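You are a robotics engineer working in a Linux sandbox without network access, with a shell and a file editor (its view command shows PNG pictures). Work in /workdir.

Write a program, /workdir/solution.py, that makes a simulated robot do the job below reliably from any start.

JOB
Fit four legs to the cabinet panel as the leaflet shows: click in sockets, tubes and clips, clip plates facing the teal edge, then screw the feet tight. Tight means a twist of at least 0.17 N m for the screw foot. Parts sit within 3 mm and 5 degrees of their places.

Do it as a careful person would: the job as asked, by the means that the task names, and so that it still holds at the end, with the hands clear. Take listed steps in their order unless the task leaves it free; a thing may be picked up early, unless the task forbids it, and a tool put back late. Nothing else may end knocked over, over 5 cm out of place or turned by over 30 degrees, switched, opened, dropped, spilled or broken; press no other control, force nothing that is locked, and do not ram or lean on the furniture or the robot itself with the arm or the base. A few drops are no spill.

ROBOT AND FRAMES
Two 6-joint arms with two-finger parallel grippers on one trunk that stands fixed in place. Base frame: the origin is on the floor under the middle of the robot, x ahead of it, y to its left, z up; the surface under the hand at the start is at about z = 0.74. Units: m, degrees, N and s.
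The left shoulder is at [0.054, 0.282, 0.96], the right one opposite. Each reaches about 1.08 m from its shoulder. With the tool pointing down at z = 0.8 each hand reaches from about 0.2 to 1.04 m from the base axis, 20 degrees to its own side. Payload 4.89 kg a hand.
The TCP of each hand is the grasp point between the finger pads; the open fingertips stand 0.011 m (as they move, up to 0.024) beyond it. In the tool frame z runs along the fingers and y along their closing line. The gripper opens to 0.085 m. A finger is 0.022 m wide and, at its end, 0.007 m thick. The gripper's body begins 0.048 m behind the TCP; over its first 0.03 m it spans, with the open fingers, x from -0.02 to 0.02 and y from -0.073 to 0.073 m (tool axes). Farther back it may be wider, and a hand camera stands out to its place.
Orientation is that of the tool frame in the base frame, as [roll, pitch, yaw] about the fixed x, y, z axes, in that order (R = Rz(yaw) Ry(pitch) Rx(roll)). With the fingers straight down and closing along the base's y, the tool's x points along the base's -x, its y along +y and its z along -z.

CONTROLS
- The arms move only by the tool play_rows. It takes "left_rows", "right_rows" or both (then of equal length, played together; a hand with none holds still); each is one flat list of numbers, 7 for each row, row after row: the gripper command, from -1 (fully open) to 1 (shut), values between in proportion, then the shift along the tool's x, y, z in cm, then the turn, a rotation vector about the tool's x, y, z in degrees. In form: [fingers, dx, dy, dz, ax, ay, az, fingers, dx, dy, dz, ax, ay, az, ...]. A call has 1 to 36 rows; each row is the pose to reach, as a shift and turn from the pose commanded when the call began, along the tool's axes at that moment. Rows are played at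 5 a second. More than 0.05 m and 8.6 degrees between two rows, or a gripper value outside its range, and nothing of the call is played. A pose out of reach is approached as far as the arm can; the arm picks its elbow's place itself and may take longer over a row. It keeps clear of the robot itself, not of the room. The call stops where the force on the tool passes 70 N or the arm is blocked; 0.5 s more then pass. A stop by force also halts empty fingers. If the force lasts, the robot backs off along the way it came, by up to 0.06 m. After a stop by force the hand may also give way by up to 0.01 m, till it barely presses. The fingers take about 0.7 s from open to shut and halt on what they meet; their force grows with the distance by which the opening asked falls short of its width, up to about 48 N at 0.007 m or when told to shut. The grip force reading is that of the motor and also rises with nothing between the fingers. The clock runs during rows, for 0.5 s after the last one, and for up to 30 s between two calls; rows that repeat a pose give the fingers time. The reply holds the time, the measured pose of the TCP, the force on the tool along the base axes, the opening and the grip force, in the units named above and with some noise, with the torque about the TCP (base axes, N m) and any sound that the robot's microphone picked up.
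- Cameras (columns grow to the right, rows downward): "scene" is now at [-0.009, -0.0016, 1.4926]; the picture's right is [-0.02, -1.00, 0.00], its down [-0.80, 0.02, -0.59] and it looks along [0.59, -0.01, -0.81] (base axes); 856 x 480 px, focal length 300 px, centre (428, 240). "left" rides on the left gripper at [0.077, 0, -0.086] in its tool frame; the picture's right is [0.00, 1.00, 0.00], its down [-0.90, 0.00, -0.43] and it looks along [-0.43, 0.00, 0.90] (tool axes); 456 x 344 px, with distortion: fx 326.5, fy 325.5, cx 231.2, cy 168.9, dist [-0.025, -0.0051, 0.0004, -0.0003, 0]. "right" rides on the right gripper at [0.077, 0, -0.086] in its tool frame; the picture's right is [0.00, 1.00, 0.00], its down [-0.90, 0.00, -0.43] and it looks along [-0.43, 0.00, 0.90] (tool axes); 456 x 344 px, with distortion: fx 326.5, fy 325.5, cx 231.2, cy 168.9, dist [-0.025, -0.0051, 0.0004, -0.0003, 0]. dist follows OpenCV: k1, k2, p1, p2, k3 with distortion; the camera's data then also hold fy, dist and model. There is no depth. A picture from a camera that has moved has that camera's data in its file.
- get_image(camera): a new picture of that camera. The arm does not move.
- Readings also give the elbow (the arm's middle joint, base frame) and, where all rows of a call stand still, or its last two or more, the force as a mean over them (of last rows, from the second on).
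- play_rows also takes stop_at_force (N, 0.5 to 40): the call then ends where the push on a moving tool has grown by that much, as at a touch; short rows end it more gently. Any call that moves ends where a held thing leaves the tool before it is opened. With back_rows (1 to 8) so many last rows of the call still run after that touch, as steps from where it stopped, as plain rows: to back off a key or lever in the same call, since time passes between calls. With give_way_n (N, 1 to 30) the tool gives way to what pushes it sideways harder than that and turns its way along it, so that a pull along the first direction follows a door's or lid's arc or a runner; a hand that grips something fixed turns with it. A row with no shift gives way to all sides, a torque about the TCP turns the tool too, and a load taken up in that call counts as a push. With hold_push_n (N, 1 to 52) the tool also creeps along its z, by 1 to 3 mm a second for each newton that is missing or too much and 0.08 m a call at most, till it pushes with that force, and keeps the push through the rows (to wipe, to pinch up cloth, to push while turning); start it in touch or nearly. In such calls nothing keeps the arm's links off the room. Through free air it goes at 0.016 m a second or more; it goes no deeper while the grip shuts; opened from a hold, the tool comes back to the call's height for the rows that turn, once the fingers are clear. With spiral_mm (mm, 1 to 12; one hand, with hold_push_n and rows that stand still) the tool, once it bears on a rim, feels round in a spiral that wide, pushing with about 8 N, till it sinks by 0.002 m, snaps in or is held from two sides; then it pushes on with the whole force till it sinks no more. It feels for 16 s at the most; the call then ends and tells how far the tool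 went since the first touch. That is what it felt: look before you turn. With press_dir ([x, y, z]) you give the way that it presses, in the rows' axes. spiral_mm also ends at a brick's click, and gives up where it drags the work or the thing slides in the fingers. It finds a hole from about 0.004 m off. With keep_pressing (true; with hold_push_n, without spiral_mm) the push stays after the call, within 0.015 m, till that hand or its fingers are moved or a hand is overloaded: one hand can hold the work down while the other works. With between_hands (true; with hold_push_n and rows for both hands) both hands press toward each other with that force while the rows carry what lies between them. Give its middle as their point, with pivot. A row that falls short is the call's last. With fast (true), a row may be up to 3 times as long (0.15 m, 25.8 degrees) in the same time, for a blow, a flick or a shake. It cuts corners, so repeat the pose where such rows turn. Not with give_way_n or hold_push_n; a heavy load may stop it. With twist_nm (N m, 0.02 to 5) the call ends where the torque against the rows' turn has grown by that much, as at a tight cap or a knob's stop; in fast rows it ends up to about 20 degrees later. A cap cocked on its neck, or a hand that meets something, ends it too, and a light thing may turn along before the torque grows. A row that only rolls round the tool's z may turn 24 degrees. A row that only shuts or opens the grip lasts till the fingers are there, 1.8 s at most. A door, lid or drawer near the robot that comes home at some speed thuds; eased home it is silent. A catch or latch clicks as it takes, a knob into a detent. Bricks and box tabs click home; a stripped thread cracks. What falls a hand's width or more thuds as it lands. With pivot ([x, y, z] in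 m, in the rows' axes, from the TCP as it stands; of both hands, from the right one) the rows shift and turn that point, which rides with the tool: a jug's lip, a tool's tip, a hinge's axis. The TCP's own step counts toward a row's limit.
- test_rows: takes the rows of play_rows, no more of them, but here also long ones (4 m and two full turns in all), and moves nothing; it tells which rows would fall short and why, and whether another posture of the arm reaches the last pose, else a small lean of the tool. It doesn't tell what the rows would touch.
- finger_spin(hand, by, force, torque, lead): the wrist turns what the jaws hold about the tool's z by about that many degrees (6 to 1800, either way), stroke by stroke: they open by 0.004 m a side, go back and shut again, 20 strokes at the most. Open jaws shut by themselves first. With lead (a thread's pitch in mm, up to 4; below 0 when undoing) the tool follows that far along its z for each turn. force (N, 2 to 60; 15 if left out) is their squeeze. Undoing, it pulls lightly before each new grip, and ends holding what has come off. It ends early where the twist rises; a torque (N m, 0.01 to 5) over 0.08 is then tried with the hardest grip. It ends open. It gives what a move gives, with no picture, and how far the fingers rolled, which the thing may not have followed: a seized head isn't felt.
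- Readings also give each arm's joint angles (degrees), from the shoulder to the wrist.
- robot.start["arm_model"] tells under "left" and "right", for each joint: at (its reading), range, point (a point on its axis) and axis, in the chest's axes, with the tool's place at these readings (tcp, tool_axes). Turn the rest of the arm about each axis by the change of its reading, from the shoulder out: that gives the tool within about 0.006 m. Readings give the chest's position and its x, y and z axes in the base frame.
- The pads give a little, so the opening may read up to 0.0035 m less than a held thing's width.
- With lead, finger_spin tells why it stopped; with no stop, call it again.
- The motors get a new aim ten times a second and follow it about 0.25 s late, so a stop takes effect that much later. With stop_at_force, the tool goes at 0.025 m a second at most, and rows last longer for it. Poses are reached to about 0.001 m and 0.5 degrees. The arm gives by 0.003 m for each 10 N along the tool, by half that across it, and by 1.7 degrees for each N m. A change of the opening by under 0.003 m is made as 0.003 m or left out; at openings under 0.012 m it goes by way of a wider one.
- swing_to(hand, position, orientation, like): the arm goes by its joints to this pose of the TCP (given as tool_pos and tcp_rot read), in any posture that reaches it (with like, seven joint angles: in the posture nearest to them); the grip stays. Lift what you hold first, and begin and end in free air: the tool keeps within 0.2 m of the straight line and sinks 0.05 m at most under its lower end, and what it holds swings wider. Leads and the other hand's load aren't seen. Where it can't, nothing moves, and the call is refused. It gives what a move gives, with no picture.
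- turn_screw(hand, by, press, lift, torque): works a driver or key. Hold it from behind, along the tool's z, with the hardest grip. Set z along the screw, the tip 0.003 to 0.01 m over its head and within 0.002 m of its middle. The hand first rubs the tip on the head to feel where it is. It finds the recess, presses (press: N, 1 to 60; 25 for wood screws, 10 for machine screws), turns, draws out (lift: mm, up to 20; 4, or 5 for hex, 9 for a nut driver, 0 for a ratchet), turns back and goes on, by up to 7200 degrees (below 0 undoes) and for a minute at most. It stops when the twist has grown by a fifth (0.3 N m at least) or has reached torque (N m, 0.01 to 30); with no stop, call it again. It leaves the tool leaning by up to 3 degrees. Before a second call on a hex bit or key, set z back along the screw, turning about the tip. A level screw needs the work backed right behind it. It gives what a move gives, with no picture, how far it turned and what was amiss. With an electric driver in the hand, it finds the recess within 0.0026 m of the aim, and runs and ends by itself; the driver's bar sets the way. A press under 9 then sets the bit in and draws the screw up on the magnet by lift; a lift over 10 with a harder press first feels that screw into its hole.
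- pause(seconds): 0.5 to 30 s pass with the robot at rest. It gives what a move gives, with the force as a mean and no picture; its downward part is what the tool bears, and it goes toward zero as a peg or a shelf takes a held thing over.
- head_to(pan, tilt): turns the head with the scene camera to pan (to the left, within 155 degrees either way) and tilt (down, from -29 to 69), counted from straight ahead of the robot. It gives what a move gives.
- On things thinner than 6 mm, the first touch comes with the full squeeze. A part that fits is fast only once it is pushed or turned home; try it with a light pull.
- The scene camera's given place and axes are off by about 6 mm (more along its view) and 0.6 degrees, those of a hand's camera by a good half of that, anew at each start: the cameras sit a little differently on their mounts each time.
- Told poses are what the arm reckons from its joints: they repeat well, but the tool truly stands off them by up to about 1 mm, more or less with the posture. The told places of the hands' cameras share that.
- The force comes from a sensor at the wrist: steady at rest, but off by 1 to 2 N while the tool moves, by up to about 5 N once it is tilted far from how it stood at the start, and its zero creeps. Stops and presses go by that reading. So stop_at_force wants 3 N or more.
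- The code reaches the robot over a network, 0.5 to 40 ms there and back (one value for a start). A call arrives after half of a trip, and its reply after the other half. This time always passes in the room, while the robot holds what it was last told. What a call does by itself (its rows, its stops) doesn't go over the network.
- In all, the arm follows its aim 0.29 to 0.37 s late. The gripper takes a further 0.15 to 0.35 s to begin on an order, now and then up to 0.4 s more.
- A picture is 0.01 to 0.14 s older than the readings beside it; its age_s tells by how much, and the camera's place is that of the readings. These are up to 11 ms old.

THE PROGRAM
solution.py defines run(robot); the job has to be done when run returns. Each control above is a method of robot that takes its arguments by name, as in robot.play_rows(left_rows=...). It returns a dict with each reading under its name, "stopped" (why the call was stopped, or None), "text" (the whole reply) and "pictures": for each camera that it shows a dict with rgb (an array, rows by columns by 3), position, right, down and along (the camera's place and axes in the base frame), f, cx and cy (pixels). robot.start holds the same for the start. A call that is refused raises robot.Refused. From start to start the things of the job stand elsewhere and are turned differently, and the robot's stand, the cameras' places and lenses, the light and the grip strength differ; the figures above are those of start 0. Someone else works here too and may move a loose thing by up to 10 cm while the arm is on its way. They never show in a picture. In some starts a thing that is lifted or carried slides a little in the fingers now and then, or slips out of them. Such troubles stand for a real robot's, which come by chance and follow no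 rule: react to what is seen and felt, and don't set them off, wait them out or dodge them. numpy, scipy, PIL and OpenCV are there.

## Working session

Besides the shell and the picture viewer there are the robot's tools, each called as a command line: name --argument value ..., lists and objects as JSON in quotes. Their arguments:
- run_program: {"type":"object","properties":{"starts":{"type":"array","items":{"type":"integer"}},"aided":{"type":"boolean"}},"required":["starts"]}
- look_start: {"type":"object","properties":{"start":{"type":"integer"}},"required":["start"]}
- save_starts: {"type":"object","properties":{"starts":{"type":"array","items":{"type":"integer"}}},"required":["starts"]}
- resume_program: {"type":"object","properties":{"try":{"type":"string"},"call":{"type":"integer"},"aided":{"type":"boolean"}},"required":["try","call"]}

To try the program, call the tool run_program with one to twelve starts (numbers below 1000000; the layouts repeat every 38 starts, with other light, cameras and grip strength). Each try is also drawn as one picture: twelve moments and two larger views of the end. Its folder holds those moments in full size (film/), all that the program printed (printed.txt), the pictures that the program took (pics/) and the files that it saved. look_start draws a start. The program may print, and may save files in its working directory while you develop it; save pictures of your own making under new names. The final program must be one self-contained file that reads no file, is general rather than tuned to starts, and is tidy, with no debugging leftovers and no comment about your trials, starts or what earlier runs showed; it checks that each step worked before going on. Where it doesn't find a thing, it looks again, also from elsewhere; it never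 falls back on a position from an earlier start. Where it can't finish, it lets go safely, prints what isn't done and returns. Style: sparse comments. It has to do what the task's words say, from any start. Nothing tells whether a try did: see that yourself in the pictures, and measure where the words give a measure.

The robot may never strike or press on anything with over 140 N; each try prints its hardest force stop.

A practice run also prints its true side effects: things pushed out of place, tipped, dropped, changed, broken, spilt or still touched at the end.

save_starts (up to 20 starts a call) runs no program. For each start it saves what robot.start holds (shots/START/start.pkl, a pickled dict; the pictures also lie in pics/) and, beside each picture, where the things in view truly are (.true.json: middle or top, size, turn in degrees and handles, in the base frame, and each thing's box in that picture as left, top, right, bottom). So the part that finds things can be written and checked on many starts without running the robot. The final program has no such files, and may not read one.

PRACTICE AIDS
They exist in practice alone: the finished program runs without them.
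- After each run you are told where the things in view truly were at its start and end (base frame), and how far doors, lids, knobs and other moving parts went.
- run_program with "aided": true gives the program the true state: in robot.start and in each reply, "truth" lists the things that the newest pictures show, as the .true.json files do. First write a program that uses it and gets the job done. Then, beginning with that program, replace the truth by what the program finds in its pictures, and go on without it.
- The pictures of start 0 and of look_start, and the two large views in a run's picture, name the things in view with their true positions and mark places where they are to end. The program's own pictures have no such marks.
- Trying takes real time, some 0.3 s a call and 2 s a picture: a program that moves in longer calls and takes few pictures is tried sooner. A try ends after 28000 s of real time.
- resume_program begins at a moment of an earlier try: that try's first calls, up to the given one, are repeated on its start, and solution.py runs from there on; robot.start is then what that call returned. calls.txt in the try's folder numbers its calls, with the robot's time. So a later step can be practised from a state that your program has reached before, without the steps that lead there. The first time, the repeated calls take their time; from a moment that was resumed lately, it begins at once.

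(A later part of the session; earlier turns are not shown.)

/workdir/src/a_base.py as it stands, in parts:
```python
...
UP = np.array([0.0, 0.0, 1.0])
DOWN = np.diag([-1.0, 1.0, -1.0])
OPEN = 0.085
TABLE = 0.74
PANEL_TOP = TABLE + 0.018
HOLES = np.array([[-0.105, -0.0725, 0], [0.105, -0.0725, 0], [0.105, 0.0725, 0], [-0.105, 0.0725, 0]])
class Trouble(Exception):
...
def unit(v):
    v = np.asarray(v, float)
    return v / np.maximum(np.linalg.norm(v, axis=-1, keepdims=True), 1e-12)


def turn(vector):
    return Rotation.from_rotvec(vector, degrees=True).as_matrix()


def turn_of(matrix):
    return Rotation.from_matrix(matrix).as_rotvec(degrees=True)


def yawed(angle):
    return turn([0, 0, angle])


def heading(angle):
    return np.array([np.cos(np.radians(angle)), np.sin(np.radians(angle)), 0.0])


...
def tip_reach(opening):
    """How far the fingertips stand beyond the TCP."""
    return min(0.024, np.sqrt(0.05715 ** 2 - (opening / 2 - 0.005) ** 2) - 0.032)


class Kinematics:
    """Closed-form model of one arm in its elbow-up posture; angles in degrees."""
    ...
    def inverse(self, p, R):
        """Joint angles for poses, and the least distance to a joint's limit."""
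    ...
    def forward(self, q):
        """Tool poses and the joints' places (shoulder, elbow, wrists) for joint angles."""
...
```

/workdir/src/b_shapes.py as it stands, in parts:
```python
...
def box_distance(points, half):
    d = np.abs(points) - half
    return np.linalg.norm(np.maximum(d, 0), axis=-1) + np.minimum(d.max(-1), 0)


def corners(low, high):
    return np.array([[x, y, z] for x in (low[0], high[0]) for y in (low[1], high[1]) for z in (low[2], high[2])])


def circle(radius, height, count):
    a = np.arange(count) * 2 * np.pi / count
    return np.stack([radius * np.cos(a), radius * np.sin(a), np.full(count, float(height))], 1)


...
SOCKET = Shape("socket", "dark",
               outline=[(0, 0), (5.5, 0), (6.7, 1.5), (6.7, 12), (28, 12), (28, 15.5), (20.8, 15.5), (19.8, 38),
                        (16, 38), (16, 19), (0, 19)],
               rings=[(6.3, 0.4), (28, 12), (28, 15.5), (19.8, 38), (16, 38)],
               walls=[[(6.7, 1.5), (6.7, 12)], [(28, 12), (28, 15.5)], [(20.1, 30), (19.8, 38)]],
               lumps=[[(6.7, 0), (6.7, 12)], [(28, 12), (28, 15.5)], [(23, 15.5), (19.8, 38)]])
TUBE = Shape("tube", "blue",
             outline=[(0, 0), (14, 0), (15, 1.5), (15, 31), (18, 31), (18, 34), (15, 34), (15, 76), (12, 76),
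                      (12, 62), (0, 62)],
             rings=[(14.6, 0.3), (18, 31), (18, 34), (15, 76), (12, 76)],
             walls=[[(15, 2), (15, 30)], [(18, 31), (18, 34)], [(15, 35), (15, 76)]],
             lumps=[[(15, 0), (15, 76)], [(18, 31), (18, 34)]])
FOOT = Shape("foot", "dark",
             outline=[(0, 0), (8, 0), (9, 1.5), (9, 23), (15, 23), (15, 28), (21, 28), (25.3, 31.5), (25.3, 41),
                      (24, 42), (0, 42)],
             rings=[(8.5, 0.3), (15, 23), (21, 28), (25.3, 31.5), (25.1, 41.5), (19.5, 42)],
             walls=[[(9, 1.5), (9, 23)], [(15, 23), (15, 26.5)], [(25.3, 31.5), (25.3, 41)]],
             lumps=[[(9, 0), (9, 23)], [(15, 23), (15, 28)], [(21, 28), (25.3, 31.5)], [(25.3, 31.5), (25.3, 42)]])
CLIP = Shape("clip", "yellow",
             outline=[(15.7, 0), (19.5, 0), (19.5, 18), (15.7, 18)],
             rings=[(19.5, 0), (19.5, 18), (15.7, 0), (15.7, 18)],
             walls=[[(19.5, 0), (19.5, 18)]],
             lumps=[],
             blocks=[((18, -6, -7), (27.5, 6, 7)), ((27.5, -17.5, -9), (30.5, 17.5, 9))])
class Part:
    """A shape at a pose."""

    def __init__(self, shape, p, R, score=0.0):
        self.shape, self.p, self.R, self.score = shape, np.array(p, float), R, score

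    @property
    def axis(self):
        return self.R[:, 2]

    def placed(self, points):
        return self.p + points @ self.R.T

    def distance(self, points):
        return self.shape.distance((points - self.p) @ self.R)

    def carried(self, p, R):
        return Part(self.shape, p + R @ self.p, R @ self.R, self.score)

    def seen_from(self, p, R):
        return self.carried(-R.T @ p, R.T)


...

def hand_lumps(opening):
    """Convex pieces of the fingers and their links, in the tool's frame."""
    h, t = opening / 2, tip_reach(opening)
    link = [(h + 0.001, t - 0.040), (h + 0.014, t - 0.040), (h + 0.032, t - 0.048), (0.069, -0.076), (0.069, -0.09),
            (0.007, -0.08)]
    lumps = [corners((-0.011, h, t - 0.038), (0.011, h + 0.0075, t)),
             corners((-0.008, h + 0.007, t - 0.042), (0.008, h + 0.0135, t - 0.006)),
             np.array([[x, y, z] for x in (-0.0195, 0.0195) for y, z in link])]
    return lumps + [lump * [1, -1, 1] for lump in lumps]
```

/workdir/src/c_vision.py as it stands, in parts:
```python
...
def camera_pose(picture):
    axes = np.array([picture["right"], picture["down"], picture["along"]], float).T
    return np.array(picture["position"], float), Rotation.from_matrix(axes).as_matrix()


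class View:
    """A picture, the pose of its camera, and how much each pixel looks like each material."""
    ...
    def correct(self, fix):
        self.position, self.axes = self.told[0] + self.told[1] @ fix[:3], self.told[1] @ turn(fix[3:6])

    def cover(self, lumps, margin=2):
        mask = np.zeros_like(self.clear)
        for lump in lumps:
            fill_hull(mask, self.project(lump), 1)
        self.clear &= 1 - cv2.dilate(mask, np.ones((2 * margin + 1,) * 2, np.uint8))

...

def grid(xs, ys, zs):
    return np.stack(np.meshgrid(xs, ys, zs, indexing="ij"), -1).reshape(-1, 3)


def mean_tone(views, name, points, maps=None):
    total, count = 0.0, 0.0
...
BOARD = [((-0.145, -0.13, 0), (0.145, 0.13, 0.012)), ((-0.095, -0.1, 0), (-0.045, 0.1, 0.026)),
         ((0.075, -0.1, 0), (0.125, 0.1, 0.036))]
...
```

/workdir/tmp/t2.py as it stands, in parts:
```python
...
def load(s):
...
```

run_program --starts '[6]' --aided true

```text
start 6: the program ran to its end; ended at 3 s after 31 calls; force stops 0; side effects: none; picture: runs/014_start6/film.png
truly, at the start (base frame, m): cabinet bottom panel middle [0.475, 0.05, 0.749], turned -90.0 degrees; leg socket middle [0.608, 0.512, 0.759], turned -117.0 degrees; leg tube middle [0.47, 0.286, 0.77], turned 170.0 degrees; screw foot middle [0.605, 0.255, 0.773], turned -87.0 degrees; plinth clip middle [0.489, 0.445, 0.761], turned -90.0 degrees; leg socket middle [0.345, -0.146, 0.771], turned 174.0 degrees; leg tube middle [0.672, -0.318, 0.758], turned -3.0 degrees; screw foot middle [0.601, -0.151, 0.773], turned -19.0 degrees; plinth clip middle [0.489, -0.345, 0.761], turned -90.0 degrees; leg socket middle [0.384, 0.523, 0.766], turned -117.0 degrees; leg tube middle [0.478, 0.376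, 0.77], turned 41.0 degrees; screw foot middle [0.575, 0.42, 0.775], turned -90.0 degrees; leg socket middle [0.405, -0.32, 0.773], turned -90.0 degrees; leg tube middle [0.49, -0.255, 0.79], turned -90.0 degrees; screw foot middle [0.588, -0.389, 0.773], turned 37.0 degrees; parts board middle [0.475, 0.37, 0.758], turned -90.0 degrees
truly, at the end (base frame, m): cabinet bottom panel middle [0.475, 0.05, 0.749], turned -90.0 degrees; leg socket middle [0.608, 0.512, 0.759], turned -117.0 degrees; leg tube middle [0.47, 0.286, 0.77], turned 170.0 degrees; screw foot middle [0.605, 0.255, 0.773], turned -87.0 degrees; plinth clip middle [0.489, 0.445, 0.761], turned -90.0 degrees; leg socket middle [0.345, -0.146, 0.771], turned 174.0 degrees; leg tube middle [0.672, -0.318, 0.758], turned -3.0 degrees; screw foot middle [0.601, -0.151, 0.773], turned -19.0 degrees; plinth clip middle [0.489, -0.345, 0.761], turned -90.0 degrees; leg socket middle [0.384, 0.523, 0.766], turned -117.0 degrees; leg tube middle [0.478, 0.376, 0.77], turned 41.0 degrees; screw foot middle [0.575, 0.42, 0.775], turned -90.0 degrees; leg socket middle [0.405, -0.32, 0.773], turned -90.0 degrees; leg tube middle [0.49, -0.255, 0.79], turned -90.0 degrees; screw foot middle [0.588, -0.389, 0.773], turned 37.0 degrees; parts board middle [0.475, 0.37, 0.758], turned -90.0 degrees
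 0 9 {'stopped': None, 'every row is in reach': ''} 0.06
0.25 0.2 90 9 {'stopped': None, 'every row is in reach': ''} 0.05
0.25 0.2 180 9 {'stopped': None, 'every row is in reach': ''} 0.06
0.3 0.25 0 9 {'stopped': None, 'every row is in reach': ''} 0.07
0.3 0.25 90 9 {'stopped': None, 'every row is in reach': ''} 0.06
0.3 0.25 180 3 {'stopped': None, 'left hand would fall short': 'row 6 (row 6: joint 6 at its end (1 is at the shoulder); short by 0.003 m and 12.0 degrees; another posture of the arm reaches the last pose)'} 0.10
0.22 -0.2 0 65 {'stopped': None, 'every row is in reach': ''} 0.07
0.22 -0.2 90 22 {'stopped': None, 'left hand would fall short': 'row 6 (row 6: the arm would meet the other arm; short by 0.012 m and 1.0 degrees; no clear posture reaches the last pose from here; it does with the tool turned by [-11.0, 11.0, 0.0] degrees about the base axes)'} 0.09
0.22 -0.2 180 58 {'stopped': None, 'every row is in reach': ''} 0.06
0.25 0.4 0 -4 {'stopped': None, 'left hand would fall short': "row 6 (row 6: the arm would meet the robot's body; short by 0.061 m and 0.0 degrees; another posture of the arm reaches the last pose)"} 0.07
0.25 0.4 90 -4 {'stopped': None, 'left hand would fall short': "row 6 (row 6: the arm would meet the robot's body; short by 0.061 m and 15.0 degrees; another posture of the arm reaches the last pose)"} 0.08
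0.25 0.4 180 -4 {'stopped': None, 'left hand would fall short': "row 6 (row 6: the arm would meet the robot's body; short by 0.061 m and 29.0 degrees; another posture of the arm reaches the last pose)"} 0.09
0.2 0.55 0 -4 {'stopped': None, 'left hand would fall short': "row 6 (row 6: the arm would meet the robot's body; short by 0.061 m and 0.0 degrees; another posture of the arm reaches the last pose)"} 0.08
0.2 0.55 90 -4 {'stopped': None, 'left hand would fall short': "row 6 (row 6: the arm would meet the robot's body; short by 0.061 m and 15.0 degrees; no clear posture reaches the last pose from here; it does with the tool turned by [-21.0, 21.0, 0.0] degrees about the base axes)"} 0.09
0.2 0.55 180 -4 {'stopped': None, 'left hand would fall short': "row 6 (row 6: the arm would meet the robot's body; short by 0.061 m and 29.0 degrees; another posture of the arm reaches the last pose)"} 0.09
0.7 -0.25 0 -2 {'stopped': None, 'every row is in reach': ''} 0.07
0.7 -0.25 90 -2 {'stopped': None, 'every row is in reach': ''} 0.10
0.7 -0.25 180 -2 {'stopped': None, 'every row is in reach': ''} 0.07
every row is in reach
```

```bash
cd /workdir && cat runs/014_start6/printed.txt | cut -c1-330 | head -75
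```

```text
0.3 0 0 38 {'stopped': None, 'every row is in reach': ''} 0.06
0.3 0 90 38 {'stopped': None, 'every row is in reach': ''} 0.06
0.3 0 180 38 {'stopped': None, 'every row is in reach': ''} 0.07
0.22 0 0 33 {'stopped': None, 'every row is in reach': ''} 0.06
0.22 0 90 33 {'stopped': None, 'every row is in reach': ''} 0.06
0.22 0 180 33 {'stopped': None, 'left hand would fall short': 'row 6 (row 6: joint 6 at its end (1 is at the shoulder); short by 0.017 m and 55.0 degrees; another posture of the arm reaches the last pose)'} 0.11
0.18 0 0 31 {'stopped': None, 'every row is in reach': ''} 0.06
0.18 0 90 29 {'stopped': None, 'left hand would fall short': "row 6 (row 6: the arm would meet the robot's body; short by 0.035 m and 6.0 degrees; no clear posture reaches the last pose from here; it does with the tool turned by [0.0, 15.0, 0.0] degrees about the base axes)"} 0.09
0.18 0 180 31 {'stopped': None, 'every row is in reach': ''} 0.06
0.22 0.1 0 19 {'stopped': None, 'every row is in reach': ''} 0.07
0.22 0.1 90 19 {'stopped': None, 'every row is in reach': ''} 0.06
0.22 0.1 180 19 {'stopped': None, 'every row is in reach': ''} 0.06
0.25 0.2 0 9 {'stopped': None, 'every row is in reach': ''} 0.06
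0.25 0.2 90 9 {'stopped': None, 'every row is in reach': ''} 0.05
0.25 0.2 180 9 {'stopped': None, 'every row is in reach': ''} 0.06
0.3 0.25 0 9 {'stopped': None, 'every row is in reach': ''} 0.07
0.3 0.25 90 9 {'stopped': None, 'every row is in reach': ''} 0.06
0.3 0.25 180 3 {'stopped': None, 'left hand would fall short': 'row 6 (row 6: joint 6 at its end (1 is at the shoulder); short by 0.003 m and 12.0 degrees; another posture of the arm reaches the last pose)'} 0.10
0.22 -0.2 0 65 {'stopped': None, 'every row is in reach': ''} 0.07
0.22 -0.2 90 22 {'stopped': None, 'left hand would fall short': 'row 6 (row 6: the arm would meet the other arm; short by 0.012 m and 1.0 degrees; no clear posture reaches the last pose from here; it does with the tool turned by [-11.0, 11.0, 0.0] degrees about the base axes)'} 0.09
0.22 -0.2 180 58 {'stopped': None, 'every row is in reach': ''} 0.06
0.25 0.4 0 -4 {'stopped': None, 'left hand would fall short': "row 6 (row 6: the arm would meet the robot's body; short by 0.061 m and 0.0 degrees; another posture of the arm reaches the last pose)"} 0.07
0.25 0.4 90 -4 {'stopped': None, 'left hand would fall short': "row 6 (row 6: the arm would meet the robot's body; short by 0.061 m and 15.0 degrees; another posture of the arm reaches the last pose)"} 0.08
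0.25 0.4 180 -4 {'stopped': None, 'left hand would fall short': "row 6 (row 6: the arm would meet the robot's body; short by 0.061 m and 29.0 degrees; another posture of the arm reaches the last pose)"} 0.09
0.2 0.55 0 -4 {'stopped': None, 'left hand would fall short': "row 6 (row 6: the arm would meet the robot's body; short by 0.061 m and 0.0 degrees; another posture of the arm reaches the last pose)"} 0.08
0.2 0.55 90 -4 {'stopped': None, 'left hand would fall short': "row 6 (row 6: the arm would meet the robot's body; short by 0.061 m and 15.0 degrees; no clear posture reaches the last pose from here; it does with the tool turned by [-21.0, 21.0, 0.0] degrees about the base axes)"} 0.09
0.2 0.55 180 -4 {'stopped': None, 'left hand would fall short': "row 6 (row 6: the arm would meet the robot's body; short by 0.061 m and 29.0 degrees; another posture of the arm reaches the last pose)"} 0.09
0.7 -0.25 0 -2 {'stopped': None, 'every row is in reach': ''} 0.07
0.7 -0.25 90 -2 {'stopped': None, 'every row is in reach': ''} 0.10
0.7 -0.25 180 -2 {'stopped': None, 'every row is in reach': ''} 0.07
every row is in reach
```

```bash
cd /workdir && python - <<'E'
import json,numpy as np,sys,pickle
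sys.path.insert(0,'src')
from a_base import *
S=pickle.load(open('shots/0/start.pkl','rb'))
K={h:Kinematics(S['arm_model'][h],np.array(S['chest position'])) for h in('left','right')}
def marg(h,p): return K[h].inverse([p]*12,[yawed(a)@DOWN for a in range(0,360,30)])[1].max()
for s in range(38):
    T={}
    for c in('scene','left','right'):
        for t in json.load(open(f'shots/{s}/pics/000_{c}.true.json'))['things']: T[(t['name'],tuple(t['centre']))]=t
    T=list(T.values())
    P=[t for t in T if t['name'][:3]=='cab'][0]
    H=np.array(P['centre'])+HOLES@yawed(P['yaw']).T; H[:,2]=0.8
    parts=[t for t in T if t['name'].split()[-1] in('socket','tube','foot','clip')]
    m=[(round(marg('left',np.array(t['centre'])+[0,0,.02])),round(marg('right',np.array(t['centre'])+[0,0,.02])),t['name'].split()[-1],t['centre'][:2],t['tilt']) for t in parts]
    S2=pickle.load(open(f'shots/{s}/start.pkl','rb'))
    print(s,len(parts),np.round(S2['chest position'],2),'holes L',min(round(marg('left',h)) for h in H),'R',min(round(marg('right',h)) for h in H),[x for x in m if (x[0] if x[3][1]>0 else x[1])<8])
E
```

```text
0 14 [-0.   -0.    0.96] holes L 45 R 44 []
1 14 [0.   0.   0.96] holes L 41 R 30 []
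2 14 [ 0.   -0.    0.96] holes L 32 R 37 [(58, 0, 'tube', [0.294, -0.346], 90)]
3 14 [0.   0.   0.96] holes L 35 R 42 [(4, 57, 'socket', [0.317, 0.343], 0)]
4 14 [-0.   -0.    0.96] holes L 34 R 43 []
5 14 [ 0.   -0.    0.96] holes L 29 R 49 []
6 14 [-0.    0.    0.96] holes L 30 R 41 []
7 14 [0.   0.   0.96] holes L 37 R 24 [(54, 3, 'socket', [0.318, -0.369], 0)]
8 14 [-0.   -0.    0.96] holes L 47 R 37 []
9 14 [-0.   -0.    0.96] holes L 37 R 47 []
10 14 [0.   0.   0.96] holes L 20 R 45 []
11 14 [ 0.   -0.    0.96] holes L 32 R 51 []
12 14 [ 0.   -0.    0.96] holes L 29 R 36 [(2, 31, 'tube', [0.313, 0.434], 76), (60, 5, 'tube', [0.315, -0.324], 76)]
13 14 [0.   0.   0.96] holes L 28 R 35 []
14 14 [ 0.   -0.    0.96] holes L 23 R 36 [(-2, 67, 'foot', [0.244, 0.28], 60)]
15 14 [-0.   -0.    0.96] holes L 44 R 32 []
16 14 [-0.   -0.    0.96] holes L 35 R 35 [(4, 58, 'foot', [0.318, 0.34], 0), (58, 5, 'socket', [0.32, -0.336], 0)]
17 14 [-0.   -0.    0.96] holes L 42 R 32 []
18 14 [-0.    0.    0.96] holes L 47 R 34 []
19 14 [ 0.   -0.    0.96] holes L 30 R 33 [(40, 7, 'tube', [0.347, -0.403], 84)]
20 14 [0.   0.   0.96] holes L 23 R 47 []
21 14 [-0.   -0.    0.96] holes L 43 R 44 []
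22 14 [ 0.   -0.    0.96] holes L 37 R 26 [(5, 69, 'tube', [0.245, 0.217], 84), (52, -7, 'socket', [0.249, -0.395], 0), (65, 5, 'tube', [0.292, -0.289], 90), (35, 7, 'socket', [0.339, -0.416], 0)]
23 14 [-0.   -0.    0.96] holes L 29 R 15 [(62, 2, 'socket', [0.288, -0.319], 0)]
24 14 [-0.    0.    0.96] holes L 30 R 41 []
25 14 [0.   0.   0.96] holes L 40 R 44 []
26 14 [-0.    0.    0.96] holes L 48 R 26 []
27 14 [ 0.   -0.    0.96] holes L 38 R 24 []
28 14 [-0.    0.    0.96] holes L 48 R 25 [(54, 3, 'socket', [0.318, -0.368], 0)]
29 14 [0.   0.   0.96] holes L 39 R 38 []
30 14 [-0.    0.    0.96] holes L 31 R 33 [(1, 64, 'tube', [0.28, 0.3], 90), (64, 3, 'foot', [0.292, -0.292], 59)]
31 14 [0.   0.   0.96] holes L 50 R 49 []
32 14 [-0.    0.    0.96] holes L 36 R 30 [(1, 39, 'tube', [0.31, 0.417], 103)]
33 14 [0.   0.   0.96] holes L 42 R 43 []
34 14 [-0.   -0.    0.96] holes L 37 R 36 [(3, 38, 'tube', [0.32, 0.415], 84)]
35 14 [-0.   -0.    0.96] holes L 36 R 39 []
36 14 [0.   0.   0.96] holes L 29 R 40 []
37 14 [ 0.   -0.    0.96] holes L 41 R 41 [(5, 50, 'tube', [0.329, 0.379], 84)]
```

```bash
cd /workdir && python - <<'E'
import re
s=open('src/b_shapes.py').read()
s=s.replace('''    def __init__(self, shape, p, R, score=0.0):
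        self.shape, self.p, self.R, self.score = shape, np.array(p, float), R, score
''','''    def __init__(self, shape, p, R, score=0.0, floor=-np.inf):
        self.shape, self.p, self.R, self.score, self.floor = shape, np.array(p, float), R, score, floor
''').replace('"""A shape at a pose."""','"""A shape at a pose; below the level floor it is hidden in its seat."""')
s=s[:s.index('def hand_lumps')]+'''def hand_lumps(opening):
    """Convex pieces of the fingers and their links, in the tool's frame."""
    h, t = opening / 2, tip_reach(opening)
    link = [(h + 0.001, t - 0.040), (h + 0.014, t - 0.040), (h + 0.032, t - 0.048), (0.069, -0.076), (0.069, -0.09),
            (0.007, -0.08)]
    lumps = [corners(*box) for box in hand_boxes(opening)[:2]]
    lumps.append(np.array([[x, y, z] for x in (-0.0195, 0.0195) for y, z in link]))
    return lumps + [lump * [1, -1, 1] for lump in lumps]


def hand_boxes(opening):
    """Boxes round one finger, the body and the camera; the other half of the hand mirrors them in y."""
    h, t = opening / 2, tip_reach(opening)
    return np.array([[(-0.011, h, t - 0.038), (0.011, h + 0.0075, t)],
                     [(-0.008, h + 0.007, t - 0.042), (0.008, h + 0.0135, t - 0.006)],
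                     [(-0.0195, h, t - 0.055), (0.0195, min(h + 0.034, 0.073), t - 0.040)],
                     [(-0.0195, 0, t - 0.075), (0.0195, min(h + 0.047, 0.073), t - 0.055)],
                     [(-0.0195, 0, -0.098), (0.0195, 0.072, t - 0.075)],
                     [(-0.055, 0, -0.12), (0.0375, 0.022, -0.08)],
                     [(0.0375, 0, -0.125), (0.099, 0.017, -0.079)]])


def hand_points(opening):
    points = []
    for k, (low, high) in enumerate(hand_boxes(opening)):
        counts = np.ceil((high - low) / (0.008 if k < 2 else 0.018)).astype(int) + 1
        inside = grid(*map(np.linspace, low, high, counts))
        points.append(inside[(np.isclose(inside, high) | np.isclose(inside, low) & (low != 0)).any(1)])
    points = np.vstack(points)
    return np.vstack([points, points * [1, -1, 1]])


def hand_distance(points, opening):
    points = np.where([False, True, False], np.abs(points), points)
    return np.min([box_distance(points - (low + high) / 2, (high - low) / 2) for low, high in hand_boxes(opening)], 0)
'''
s=s.replace('''def circle(''','''def grid(xs, ys, zs):
    return np.stack(np.meshgrid(xs, ys, zs, indexing="ij"), -1).reshape(-1, 3)


def circle(''',1)
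open('src/b_shapes.py','w').write(s)
s=open('src/c_vision.py').read()
s=s.replace('''def grid(xs, ys, zs):
    return np.stack(np.meshgrid(xs, ys, zs, indexing="ij"), -1).reshape(-1, 3)


''','')
open('src/c_vision.py','w').write(s)
E
cat > src/e_world.py <<'E'
from d_parts import *  # DEV

PANEL = ((-0.15, -0.1245, -0.018), (0.15, 0.1175, 0))
SEAT = {SOCKET: TABLE + 0.025, TUBE: TABLE + 0.061, CLIP: TABLE + 0.066, FOOT: TABLE + 0.098}
MOUTH = {SOCKET: PANEL_TOP, TUBE: TABLE + 0.044, CLIP: TABLE + 0.099, FOOT: TABLE + 0.099}


class World:
    """What stands where. The panel's frame has the teal edge, and with it legs 0 and 1, on its -y."""

    def __init__(self):
        self.panel = self.leaflet = None
        self.boards, self.loose, self.legs = [], [], [[] for _ in HOLES]

    def hole(self, leg):
        return self.panel[0] + yawed(self.panel[1]) @ HOLES[leg]

    def seated(self, shape, leg):
        floor = TABLE + (0.076 if CLIP in self.legs[leg] else 0.045) if shape is TUBE else PANEL_TOP
        return Part(shape, [*self.hole(leg)[:2], SEAT[shape]], yawed(self.panel[1] - 90), floor=floor)

    @property
    def fitted(self):
        return [self.seated(shape, leg) for leg, shapes in enumerate(self.legs) for shape in shapes]

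    def ground(self, points):
        d = points[..., 2] - TABLE
        for (p, yaw), boxes in [(self.panel, [PANEL])] + [(board, BOARD) for board in self.boards]:
            local = (points - p) @ yawed(yaw)
            for low, high in np.array(boxes):
                d = np.minimum(d, box_distance(local - (low + high) / 2, (high - low) / 2))
        return d

    def leaflet_distance(self, points):
        x, y, z = np.moveaxis((points - self.leaflet[0]) @ yawed(self.leaflet[1]), -1, 0)
        slope = np.maximum((np.abs(x) - 0.096) * 0.94 + z * 0.342, z - 0.265)
        return np.hypot(np.maximum(slope, 0), np.maximum(np.abs(y) - 0.21, 0)) - 0.012

    def leaflet_points(self):
        x, y, z = grid([-1, 1], np.linspace(-0.21, 0.21, 15), np.linspace(0.03, 0.265, 10)).T
        return self.leaflet[0] + np.stack([x * (0.096 - 0.364 * z), y, z], 1) @ yawed(self.leaflet[1]).T

    def distance(self, points, skip=()):
        d = np.minimum(self.leaflet_distance(points), points[..., 2] - TABLE - 0.13)
        low = points[..., 2] < TABLE + 0.21
        points = points[low]
        e = np.minimum(self.ground(points), self.leaflet_distance(points))
        for part in self.loose + self.fitted:
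            if part not in skip:
                near = np.linalg.norm(points - part.p, axis=1) - part.shape.size < e
                e[near] = np.minimum(e[near], part.distance(points[near]))
        d[low] = e
        return d
E
cat > src/f_arm.py <<'E'
from e_world import *  # DEV

SPINE = np.array([(k, t) for k, n in enumerate((8, 3, 2, 4)) for t in np.linspace(0, 1, n + 1)[1:]])
GIRTH = np.array([0.055] * 13 + [0.05, 0.045, 0.042, 0.04])


class Slipped(Trouble):
    pass


class Arm:
    """Moves one arm. Poses are (position, rotation); the load is a Part in the tool's frame."""

    def __init__(self, cell, name):
        self.cell, self.world, self.name, self.side = cell, cell.world, name, 1 if name == "left" else -1
        start = cell.robot.start
        self.model = Kinematics(start["arm_model"][name], np.array(start["chest position"]))
        self.aim, self.width, self.load, self.gap, self.other = self.pose, OPEN, None, 0.0, None
        position, axes = camera_pose(start["pictures"][name])
        self.mount = self.aim[1].T @ (position - self.aim[0]), self.aim[1].T @ axes
        self.fix, self.neutral = np.zeros(6), 0.0

    def reading(self, name):
        return np.array(self.cell.state[f"{self.name}_{name}"], float)

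    @property
    def pose(self):
        return self.reading("tool_pos"), Rotation.from_euler("xyz", self.reading("tcp_rot"), degrees=True).as_matrix()

    @property
    def joints(self):
        q = self.model.inverse(*self.aim)[0][0]
        return q + 360 * np.round((np.delete(self.reading("joint angles"), 2) - q) / 360)

    @property
    def held(self):
        return self.load.carried(*self.pose)

    def body(self, q, width, load=None):
        """Points of the hand, its load and the links at these joint angles, and their radii."""
        p, R, joints = self.model.forward(q)
        local = hand_points(width) if load is None else np.vstack([hand_points(width), load.placed(load.shape.hull[::2])])
        spine = np.concatenate([joints, (p - 0.125 * R[:, :, 2])[:, None]], 1)
        k, t = SPINE[:, 0].astype(int), SPINE[:, 1:]
        points = np.concatenate([p[:, None] + local @ R.transpose(0, 2, 1), spine[:, k] * (1 - t) + spine[:, k + 1] * t], 1)
        return points, np.r_[np.zeros(len(local)), GIRTH]

    def distance(self, points, q, width):
        (p,), (R,), _ = self.model.forward(q)
        links = self.body(q, width)[0][0, -len(GIRTH):]
        d = np.min([np.linalg.norm(points - link, axis=-1) - radius for link, radius in zip(links, GIRTH)], 0)
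        near = np.linalg.norm(points - p, axis=-1) < 0.22
        d[near] = np.minimum(d[near], hand_distance((points[near] - p) @ R, width))
        return d

    def clearance(self, q, width, load=None, skip=(), other=None):
        """The least gap to the room at each of these joint angles; also to the other arm, given its angles."""
        points, radii = self.body(q, width, load)
        d = self.world.distance(points, skip)
        if other is not None:
            d = np.minimum(d, self.other.distance(points, other, float(self.other.reading("opening"))))
        return (d - radii).min(1)

    def rows(self, poses):
        p0, R0 = self.aim
        return [float(x) for p, R in poses for x in (1 - 2 * self.width / OPEN, *(R0.T @ (p - p0) * 100), *turn_of(R0.T @ R))]

    def call(self, rows, aim, **options):
        """Plays rows that end at the pose aim; tells whether they were stopped."""
        reply = self.cell.call("play_rows", **{f"{self.name}_rows": rows}, **options)
        p, R = self.pose
        off = np.r_[p - aim[0], turn_of(R @ aim[1].T)]
        lost = reply["stopped"] or np.linalg.norm(off[:3]) > 0.0012 or np.linalg.norm(off[3:]) > 0.6
        self.aim = (p, R) if lost else (aim[0] + 0.4 * off[:3], turn(0.4 * off[3:]) @ aim[1])
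        if self.load and self.reading("opening") < 0.006:
            self.cell.last_seen, shape, self.load = p, self.load.shape, None
            raise Slipped(f"the {shape.name} slipped out of the {self.name} hand")
        return bool(reply["stopped"])

    def follow(self, poses, **options):
        while poses:
            n = next((k for k, (_, R) in enumerate(poses) if k and np.linalg.norm(turn_of(self.aim[1].T @ R)) > 170), 36)
            part, poses = poses[:min(n, 36)], poses[min(n, 36):]
            if self.call(self.rows(part), part[-1], **options):
                return True
        return False

    def line(self, p, R=None, step=0.03, **options):
        p0, R0 = self.aim
        angle = np.zeros(3) if R is None else turn_of(R @ R0.T)
        n = int(max(np.linalg.norm(p - p0) / step, np.linalg.norm(angle) / 7)) + 1
        return self.follow([(p0 + (p - p0) * t, turn(angle * t) @ R0) for t in np.r_[1:n + 1, n] / n], **options)

    def shift(self, by, **options):
        return self.line(self.aim[0] + by, **options)

    def grip(self, width):
        self.width = min(width, OPEN)
        self.follow([self.aim])

    def push(self, force, rows=8, **options):
        """Presses straight down; tells whether a snap was heard."""
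        down = [float(x) for x in -self.aim[1][2]]
        self.follow([self.aim] * rows, hold_push_n=force, press_dir=down, **options)
        self.aim = self.pose

    def path(self, waypoints):
        """Joint angles through the waypoints, one row apart."""
        q = np.vstack([np.linspace(a, b, 40) for a, b in zip(waypoints, waypoints[1:])])
        p, R, _ = self.model.forward(q)
        turns = np.linalg.norm(turn_of(R[1:] @ R[:-1].transpose(0, 2, 1)), axis=1)
        time = np.r_[0, np.cumsum(np.maximum(np.linalg.norm(np.diff(p, axis=0), axis=1) / 0.043, turns / 7.6) + 1e-9)]
        at = np.linspace(0, time[-1], int(time[-1]) + 2)
        return np.stack([np.interp(at, time, column) for column in q.T], 1)

    def reachable(self, q):
        q = q[np.unique(np.linspace(0, len(q) - 1, 36).astype(int))]
        reply = self.cell.robot.test_rows(**{f"{self.name}_rows": self.rows(zip(*self.model.forward(q)[:2]))})
        return "fall short" not in reply["text"]

    def route(self, p, R, then=()):
        """A clear way to a pose, from which the arm can go on through the joint angles then; or None."""
        start, other = self.joints, self.other.joints
        (goal,), (margin,) = self.model.inverse(p, R)
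        width = max(self.width, float(self.reading("opening")))
        ends = self.clearance([start, goal], width, self.load, other=other)
        if margin < 1 or ends[1] < 0.002:
            return None
        ways = [[]]
        for level in TABLE + np.array([0.19, 0.27, 0.42]):
            via, margin = self.model.inverse([[*at[:2], max(at[2], level)] for at in (self.aim[0], p)], [self.aim[1], R])
            home = self.model.inverse([0.42, 0.1 * self.side, level], DOWN)[0][0]
            home[5] = (start[5] + goal[5]) / 2
            up, over = ([q] if m > 1 else [] for q, m in zip(via, margin))
            ways += [up + over, up + [home] + over]
        for way in ways:
            q = self.path([start, *way, goal])
            at = self.model.forward(q)[0]
            need = np.minimum(*(end - 0.002 + 0.2 * np.linalg.norm(at - at[k], axis=1) for end, k in zip(ends, (0, -1))))
            if (self.clearance(q, width, self.load, other=other) >= np.minimum(need, 0.025)).all():
                if self.reachable(np.vstack([q[1:], *then])):
                    return q[1:]
        return None

    def go(self, p, R, then=()):
        """Goes to a pose if there is a way; tells whether there was."""
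        q = self.route(p, R, then)
        if q is None:
            return False
        poses = list(zip(*self.model.forward(q)[:2]))
        if self.follow(poses + poses[-1:]) or np.linalg.norm(self.pose[0] - p) > 0.01:
            raise Trouble(f"the {self.name} arm was stopped on its way")
        return True

    def park(self):
        for x, y, z in ((0.36, 0.74, 0.38), (0.45, 0.6, 0.42), (0.4, 0.5, 0.5)):
            q = self.model.inverse([x, y * self.side, TABLE + z], DOWN)[0][0]
            q[5] = self.joints[5].clip(-120, 120)
            (p,), (R,), _ = self.model.forward(q)
            if np.linalg.norm(p - self.aim[0]) < 0.02 or self.go(p, R):
                return
        raise Trouble(f"the {self.name} arm finds no way aside")

    def look(self):
        view = View(self.cell.robot.get_image(camera=self.name)["pictures"][self.name], self.neutral)
        view.correct(self.fix)
        view.tool = p, R = self.pose
        view.cover([p + lump @ R.T for lump in hand_lumps(float(self.reading("opening")))])
        return view

    def look_at(self, target, distance, ray=None, yaw=None, apart=()):
        """A view of the target along about that ray, with the tool at about that yaw, unlike the views apart."""
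        leans = [np.eye(3)] + [turn(lean * heading(a)) for lean in (11, 22, 33) for a in range(0, 360, 30)]
        R = np.array([yawed(a) @ lean @ DOWN for a in range(0, 360, 15) for lean in leans])
        rays = R @ unit(self.mount[1] @ [0, -0.08, 1])
        p = target - distance * rays - R @ self.mount[0]
        q, margin = self.model.inverse(p, R)
        cost = np.abs(q - self.joints).max(1) / 60 + np.maximum(15 - margin, 0) / 5
        cost += np.degrees(np.arccos(np.minimum(rays @ unit(-UP if ray is None else ray), 1))) / (40 if ray is None else 3)
        if yaw is not None:
            cost += 6 * (1 + R[:, :, 0] @ heading(yaw))
        for view in apart:
            cost += np.maximum(38 - np.degrees(np.arccos(np.minimum(rays @ unit(target - view.position), 1))), 0) / 4
        sight = target - rays[:, None] * np.linspace(0.06, distance, 8)[:, None]
        cost += 200 * np.maximum(0.02 - self.world.distance(sight).min(1), 0)
        order = [k for k in np.argsort(cost) if margin[k] > 3 and rays[k, 2] < -0.8][:150]
        if order:
            room = self.clearance(q[order], self.width, self.load, other=self.other.joints)
            for k in np.array(order)[room > 0.025][:12]:
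                if self.go(p[k], R[k]):
                    return self.look()
        return None
E
```

```text
(no output)
```

```bash
cd /workdir && cat tmp/t1.py; python - <<'E'
import pickle
D=pickle.load(open('data/survey_11.pkl','rb'))
print(D[2][2]['truth'][0], D[2][2]['pictures']['left'].keys(), D[2][2]['pictures']['left']['position'],D[2][2]['pictures']['left']['along'])
print(len(D[0][1]['truth']))
E
```

```text
import sys,pickle,time,json; sys.path.insert(0,'src'); sys.path.insert(0,'tmp')
from c_vision import *
for s in range(38):
    S=pickle.load(open(f'shots/{s}/start.pkl','rb')); T=json.load(open(f'shots/{s}/pics/000_scene.true.json'))['things']
    t0=time.time()
    v=View(S['pictures']['scene']); r=find_panel(v)
    P=[t for t in T if t['name'][:3]=='cab'][0]
    if r is None: print(s,'NO PANEL',len(find_holes(v))); continue
    p,yaw=r; v.neutral=panel_tint(v,p,yaw)
    o=f"{s} pan {((p-P['centre'])[:2]*1e3).round()} {(yaw-P['yaw']+90)%180-90:.0f}"
    for sg in (1,-1):
        b=find_board([v],np.arange(0.3,0.7,0.015),p[1]+sg*np.arange(0.24,0.45,0.015),np.arange(-15,16,5))
        B=[t for t in T if t['name'][:3]=='par' and (t['centre'][1]-p[1])*sg>0]
        o+=f" | {b[2]:.2f} "+(f"{((b[0]-B[0]['centre'])[:2]*1e3).round()} {b[1]-B[0]['yaw']-90:.0f}" if B else '')
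    l=find_leaflet([v],p[0]+np.arange(0.2,0.5,0.015),p[1]+np.arange(-0.2,0.2,0.02))
    B=[t for t in T if t['name'][:3]=='lea']
    o+=f" | leaf {l[2]:.2f} {(l[0]-p)[:2].round(2)} {l[1]:.0f} "+(f"{((l[0]-B[0]['centre'])[:2]*1e3).round()} {l[1]-B[0]['yaw']-90:.0f}" if B else '')
    print(o,'%.1fs'%(time.time()-t0))
{'name': 'cabinet bottom panel', 'centre': [0.516, 0.095, 0.749], 'size': [0.3, 0.242, 0.018], 'yaw': -93.0, 'tilt': 0, 'foot_top_z': [0.74, 0.758]} dict_keys(['position', 'right', 'down', 'along', 'f', 'cx', 'cy', 'fy', 'dist', 'model', 'age_s', 'rgb']) [0.4158 0.0951 1.0289] [ 0.4048  0.003  -0.9144]
16
```

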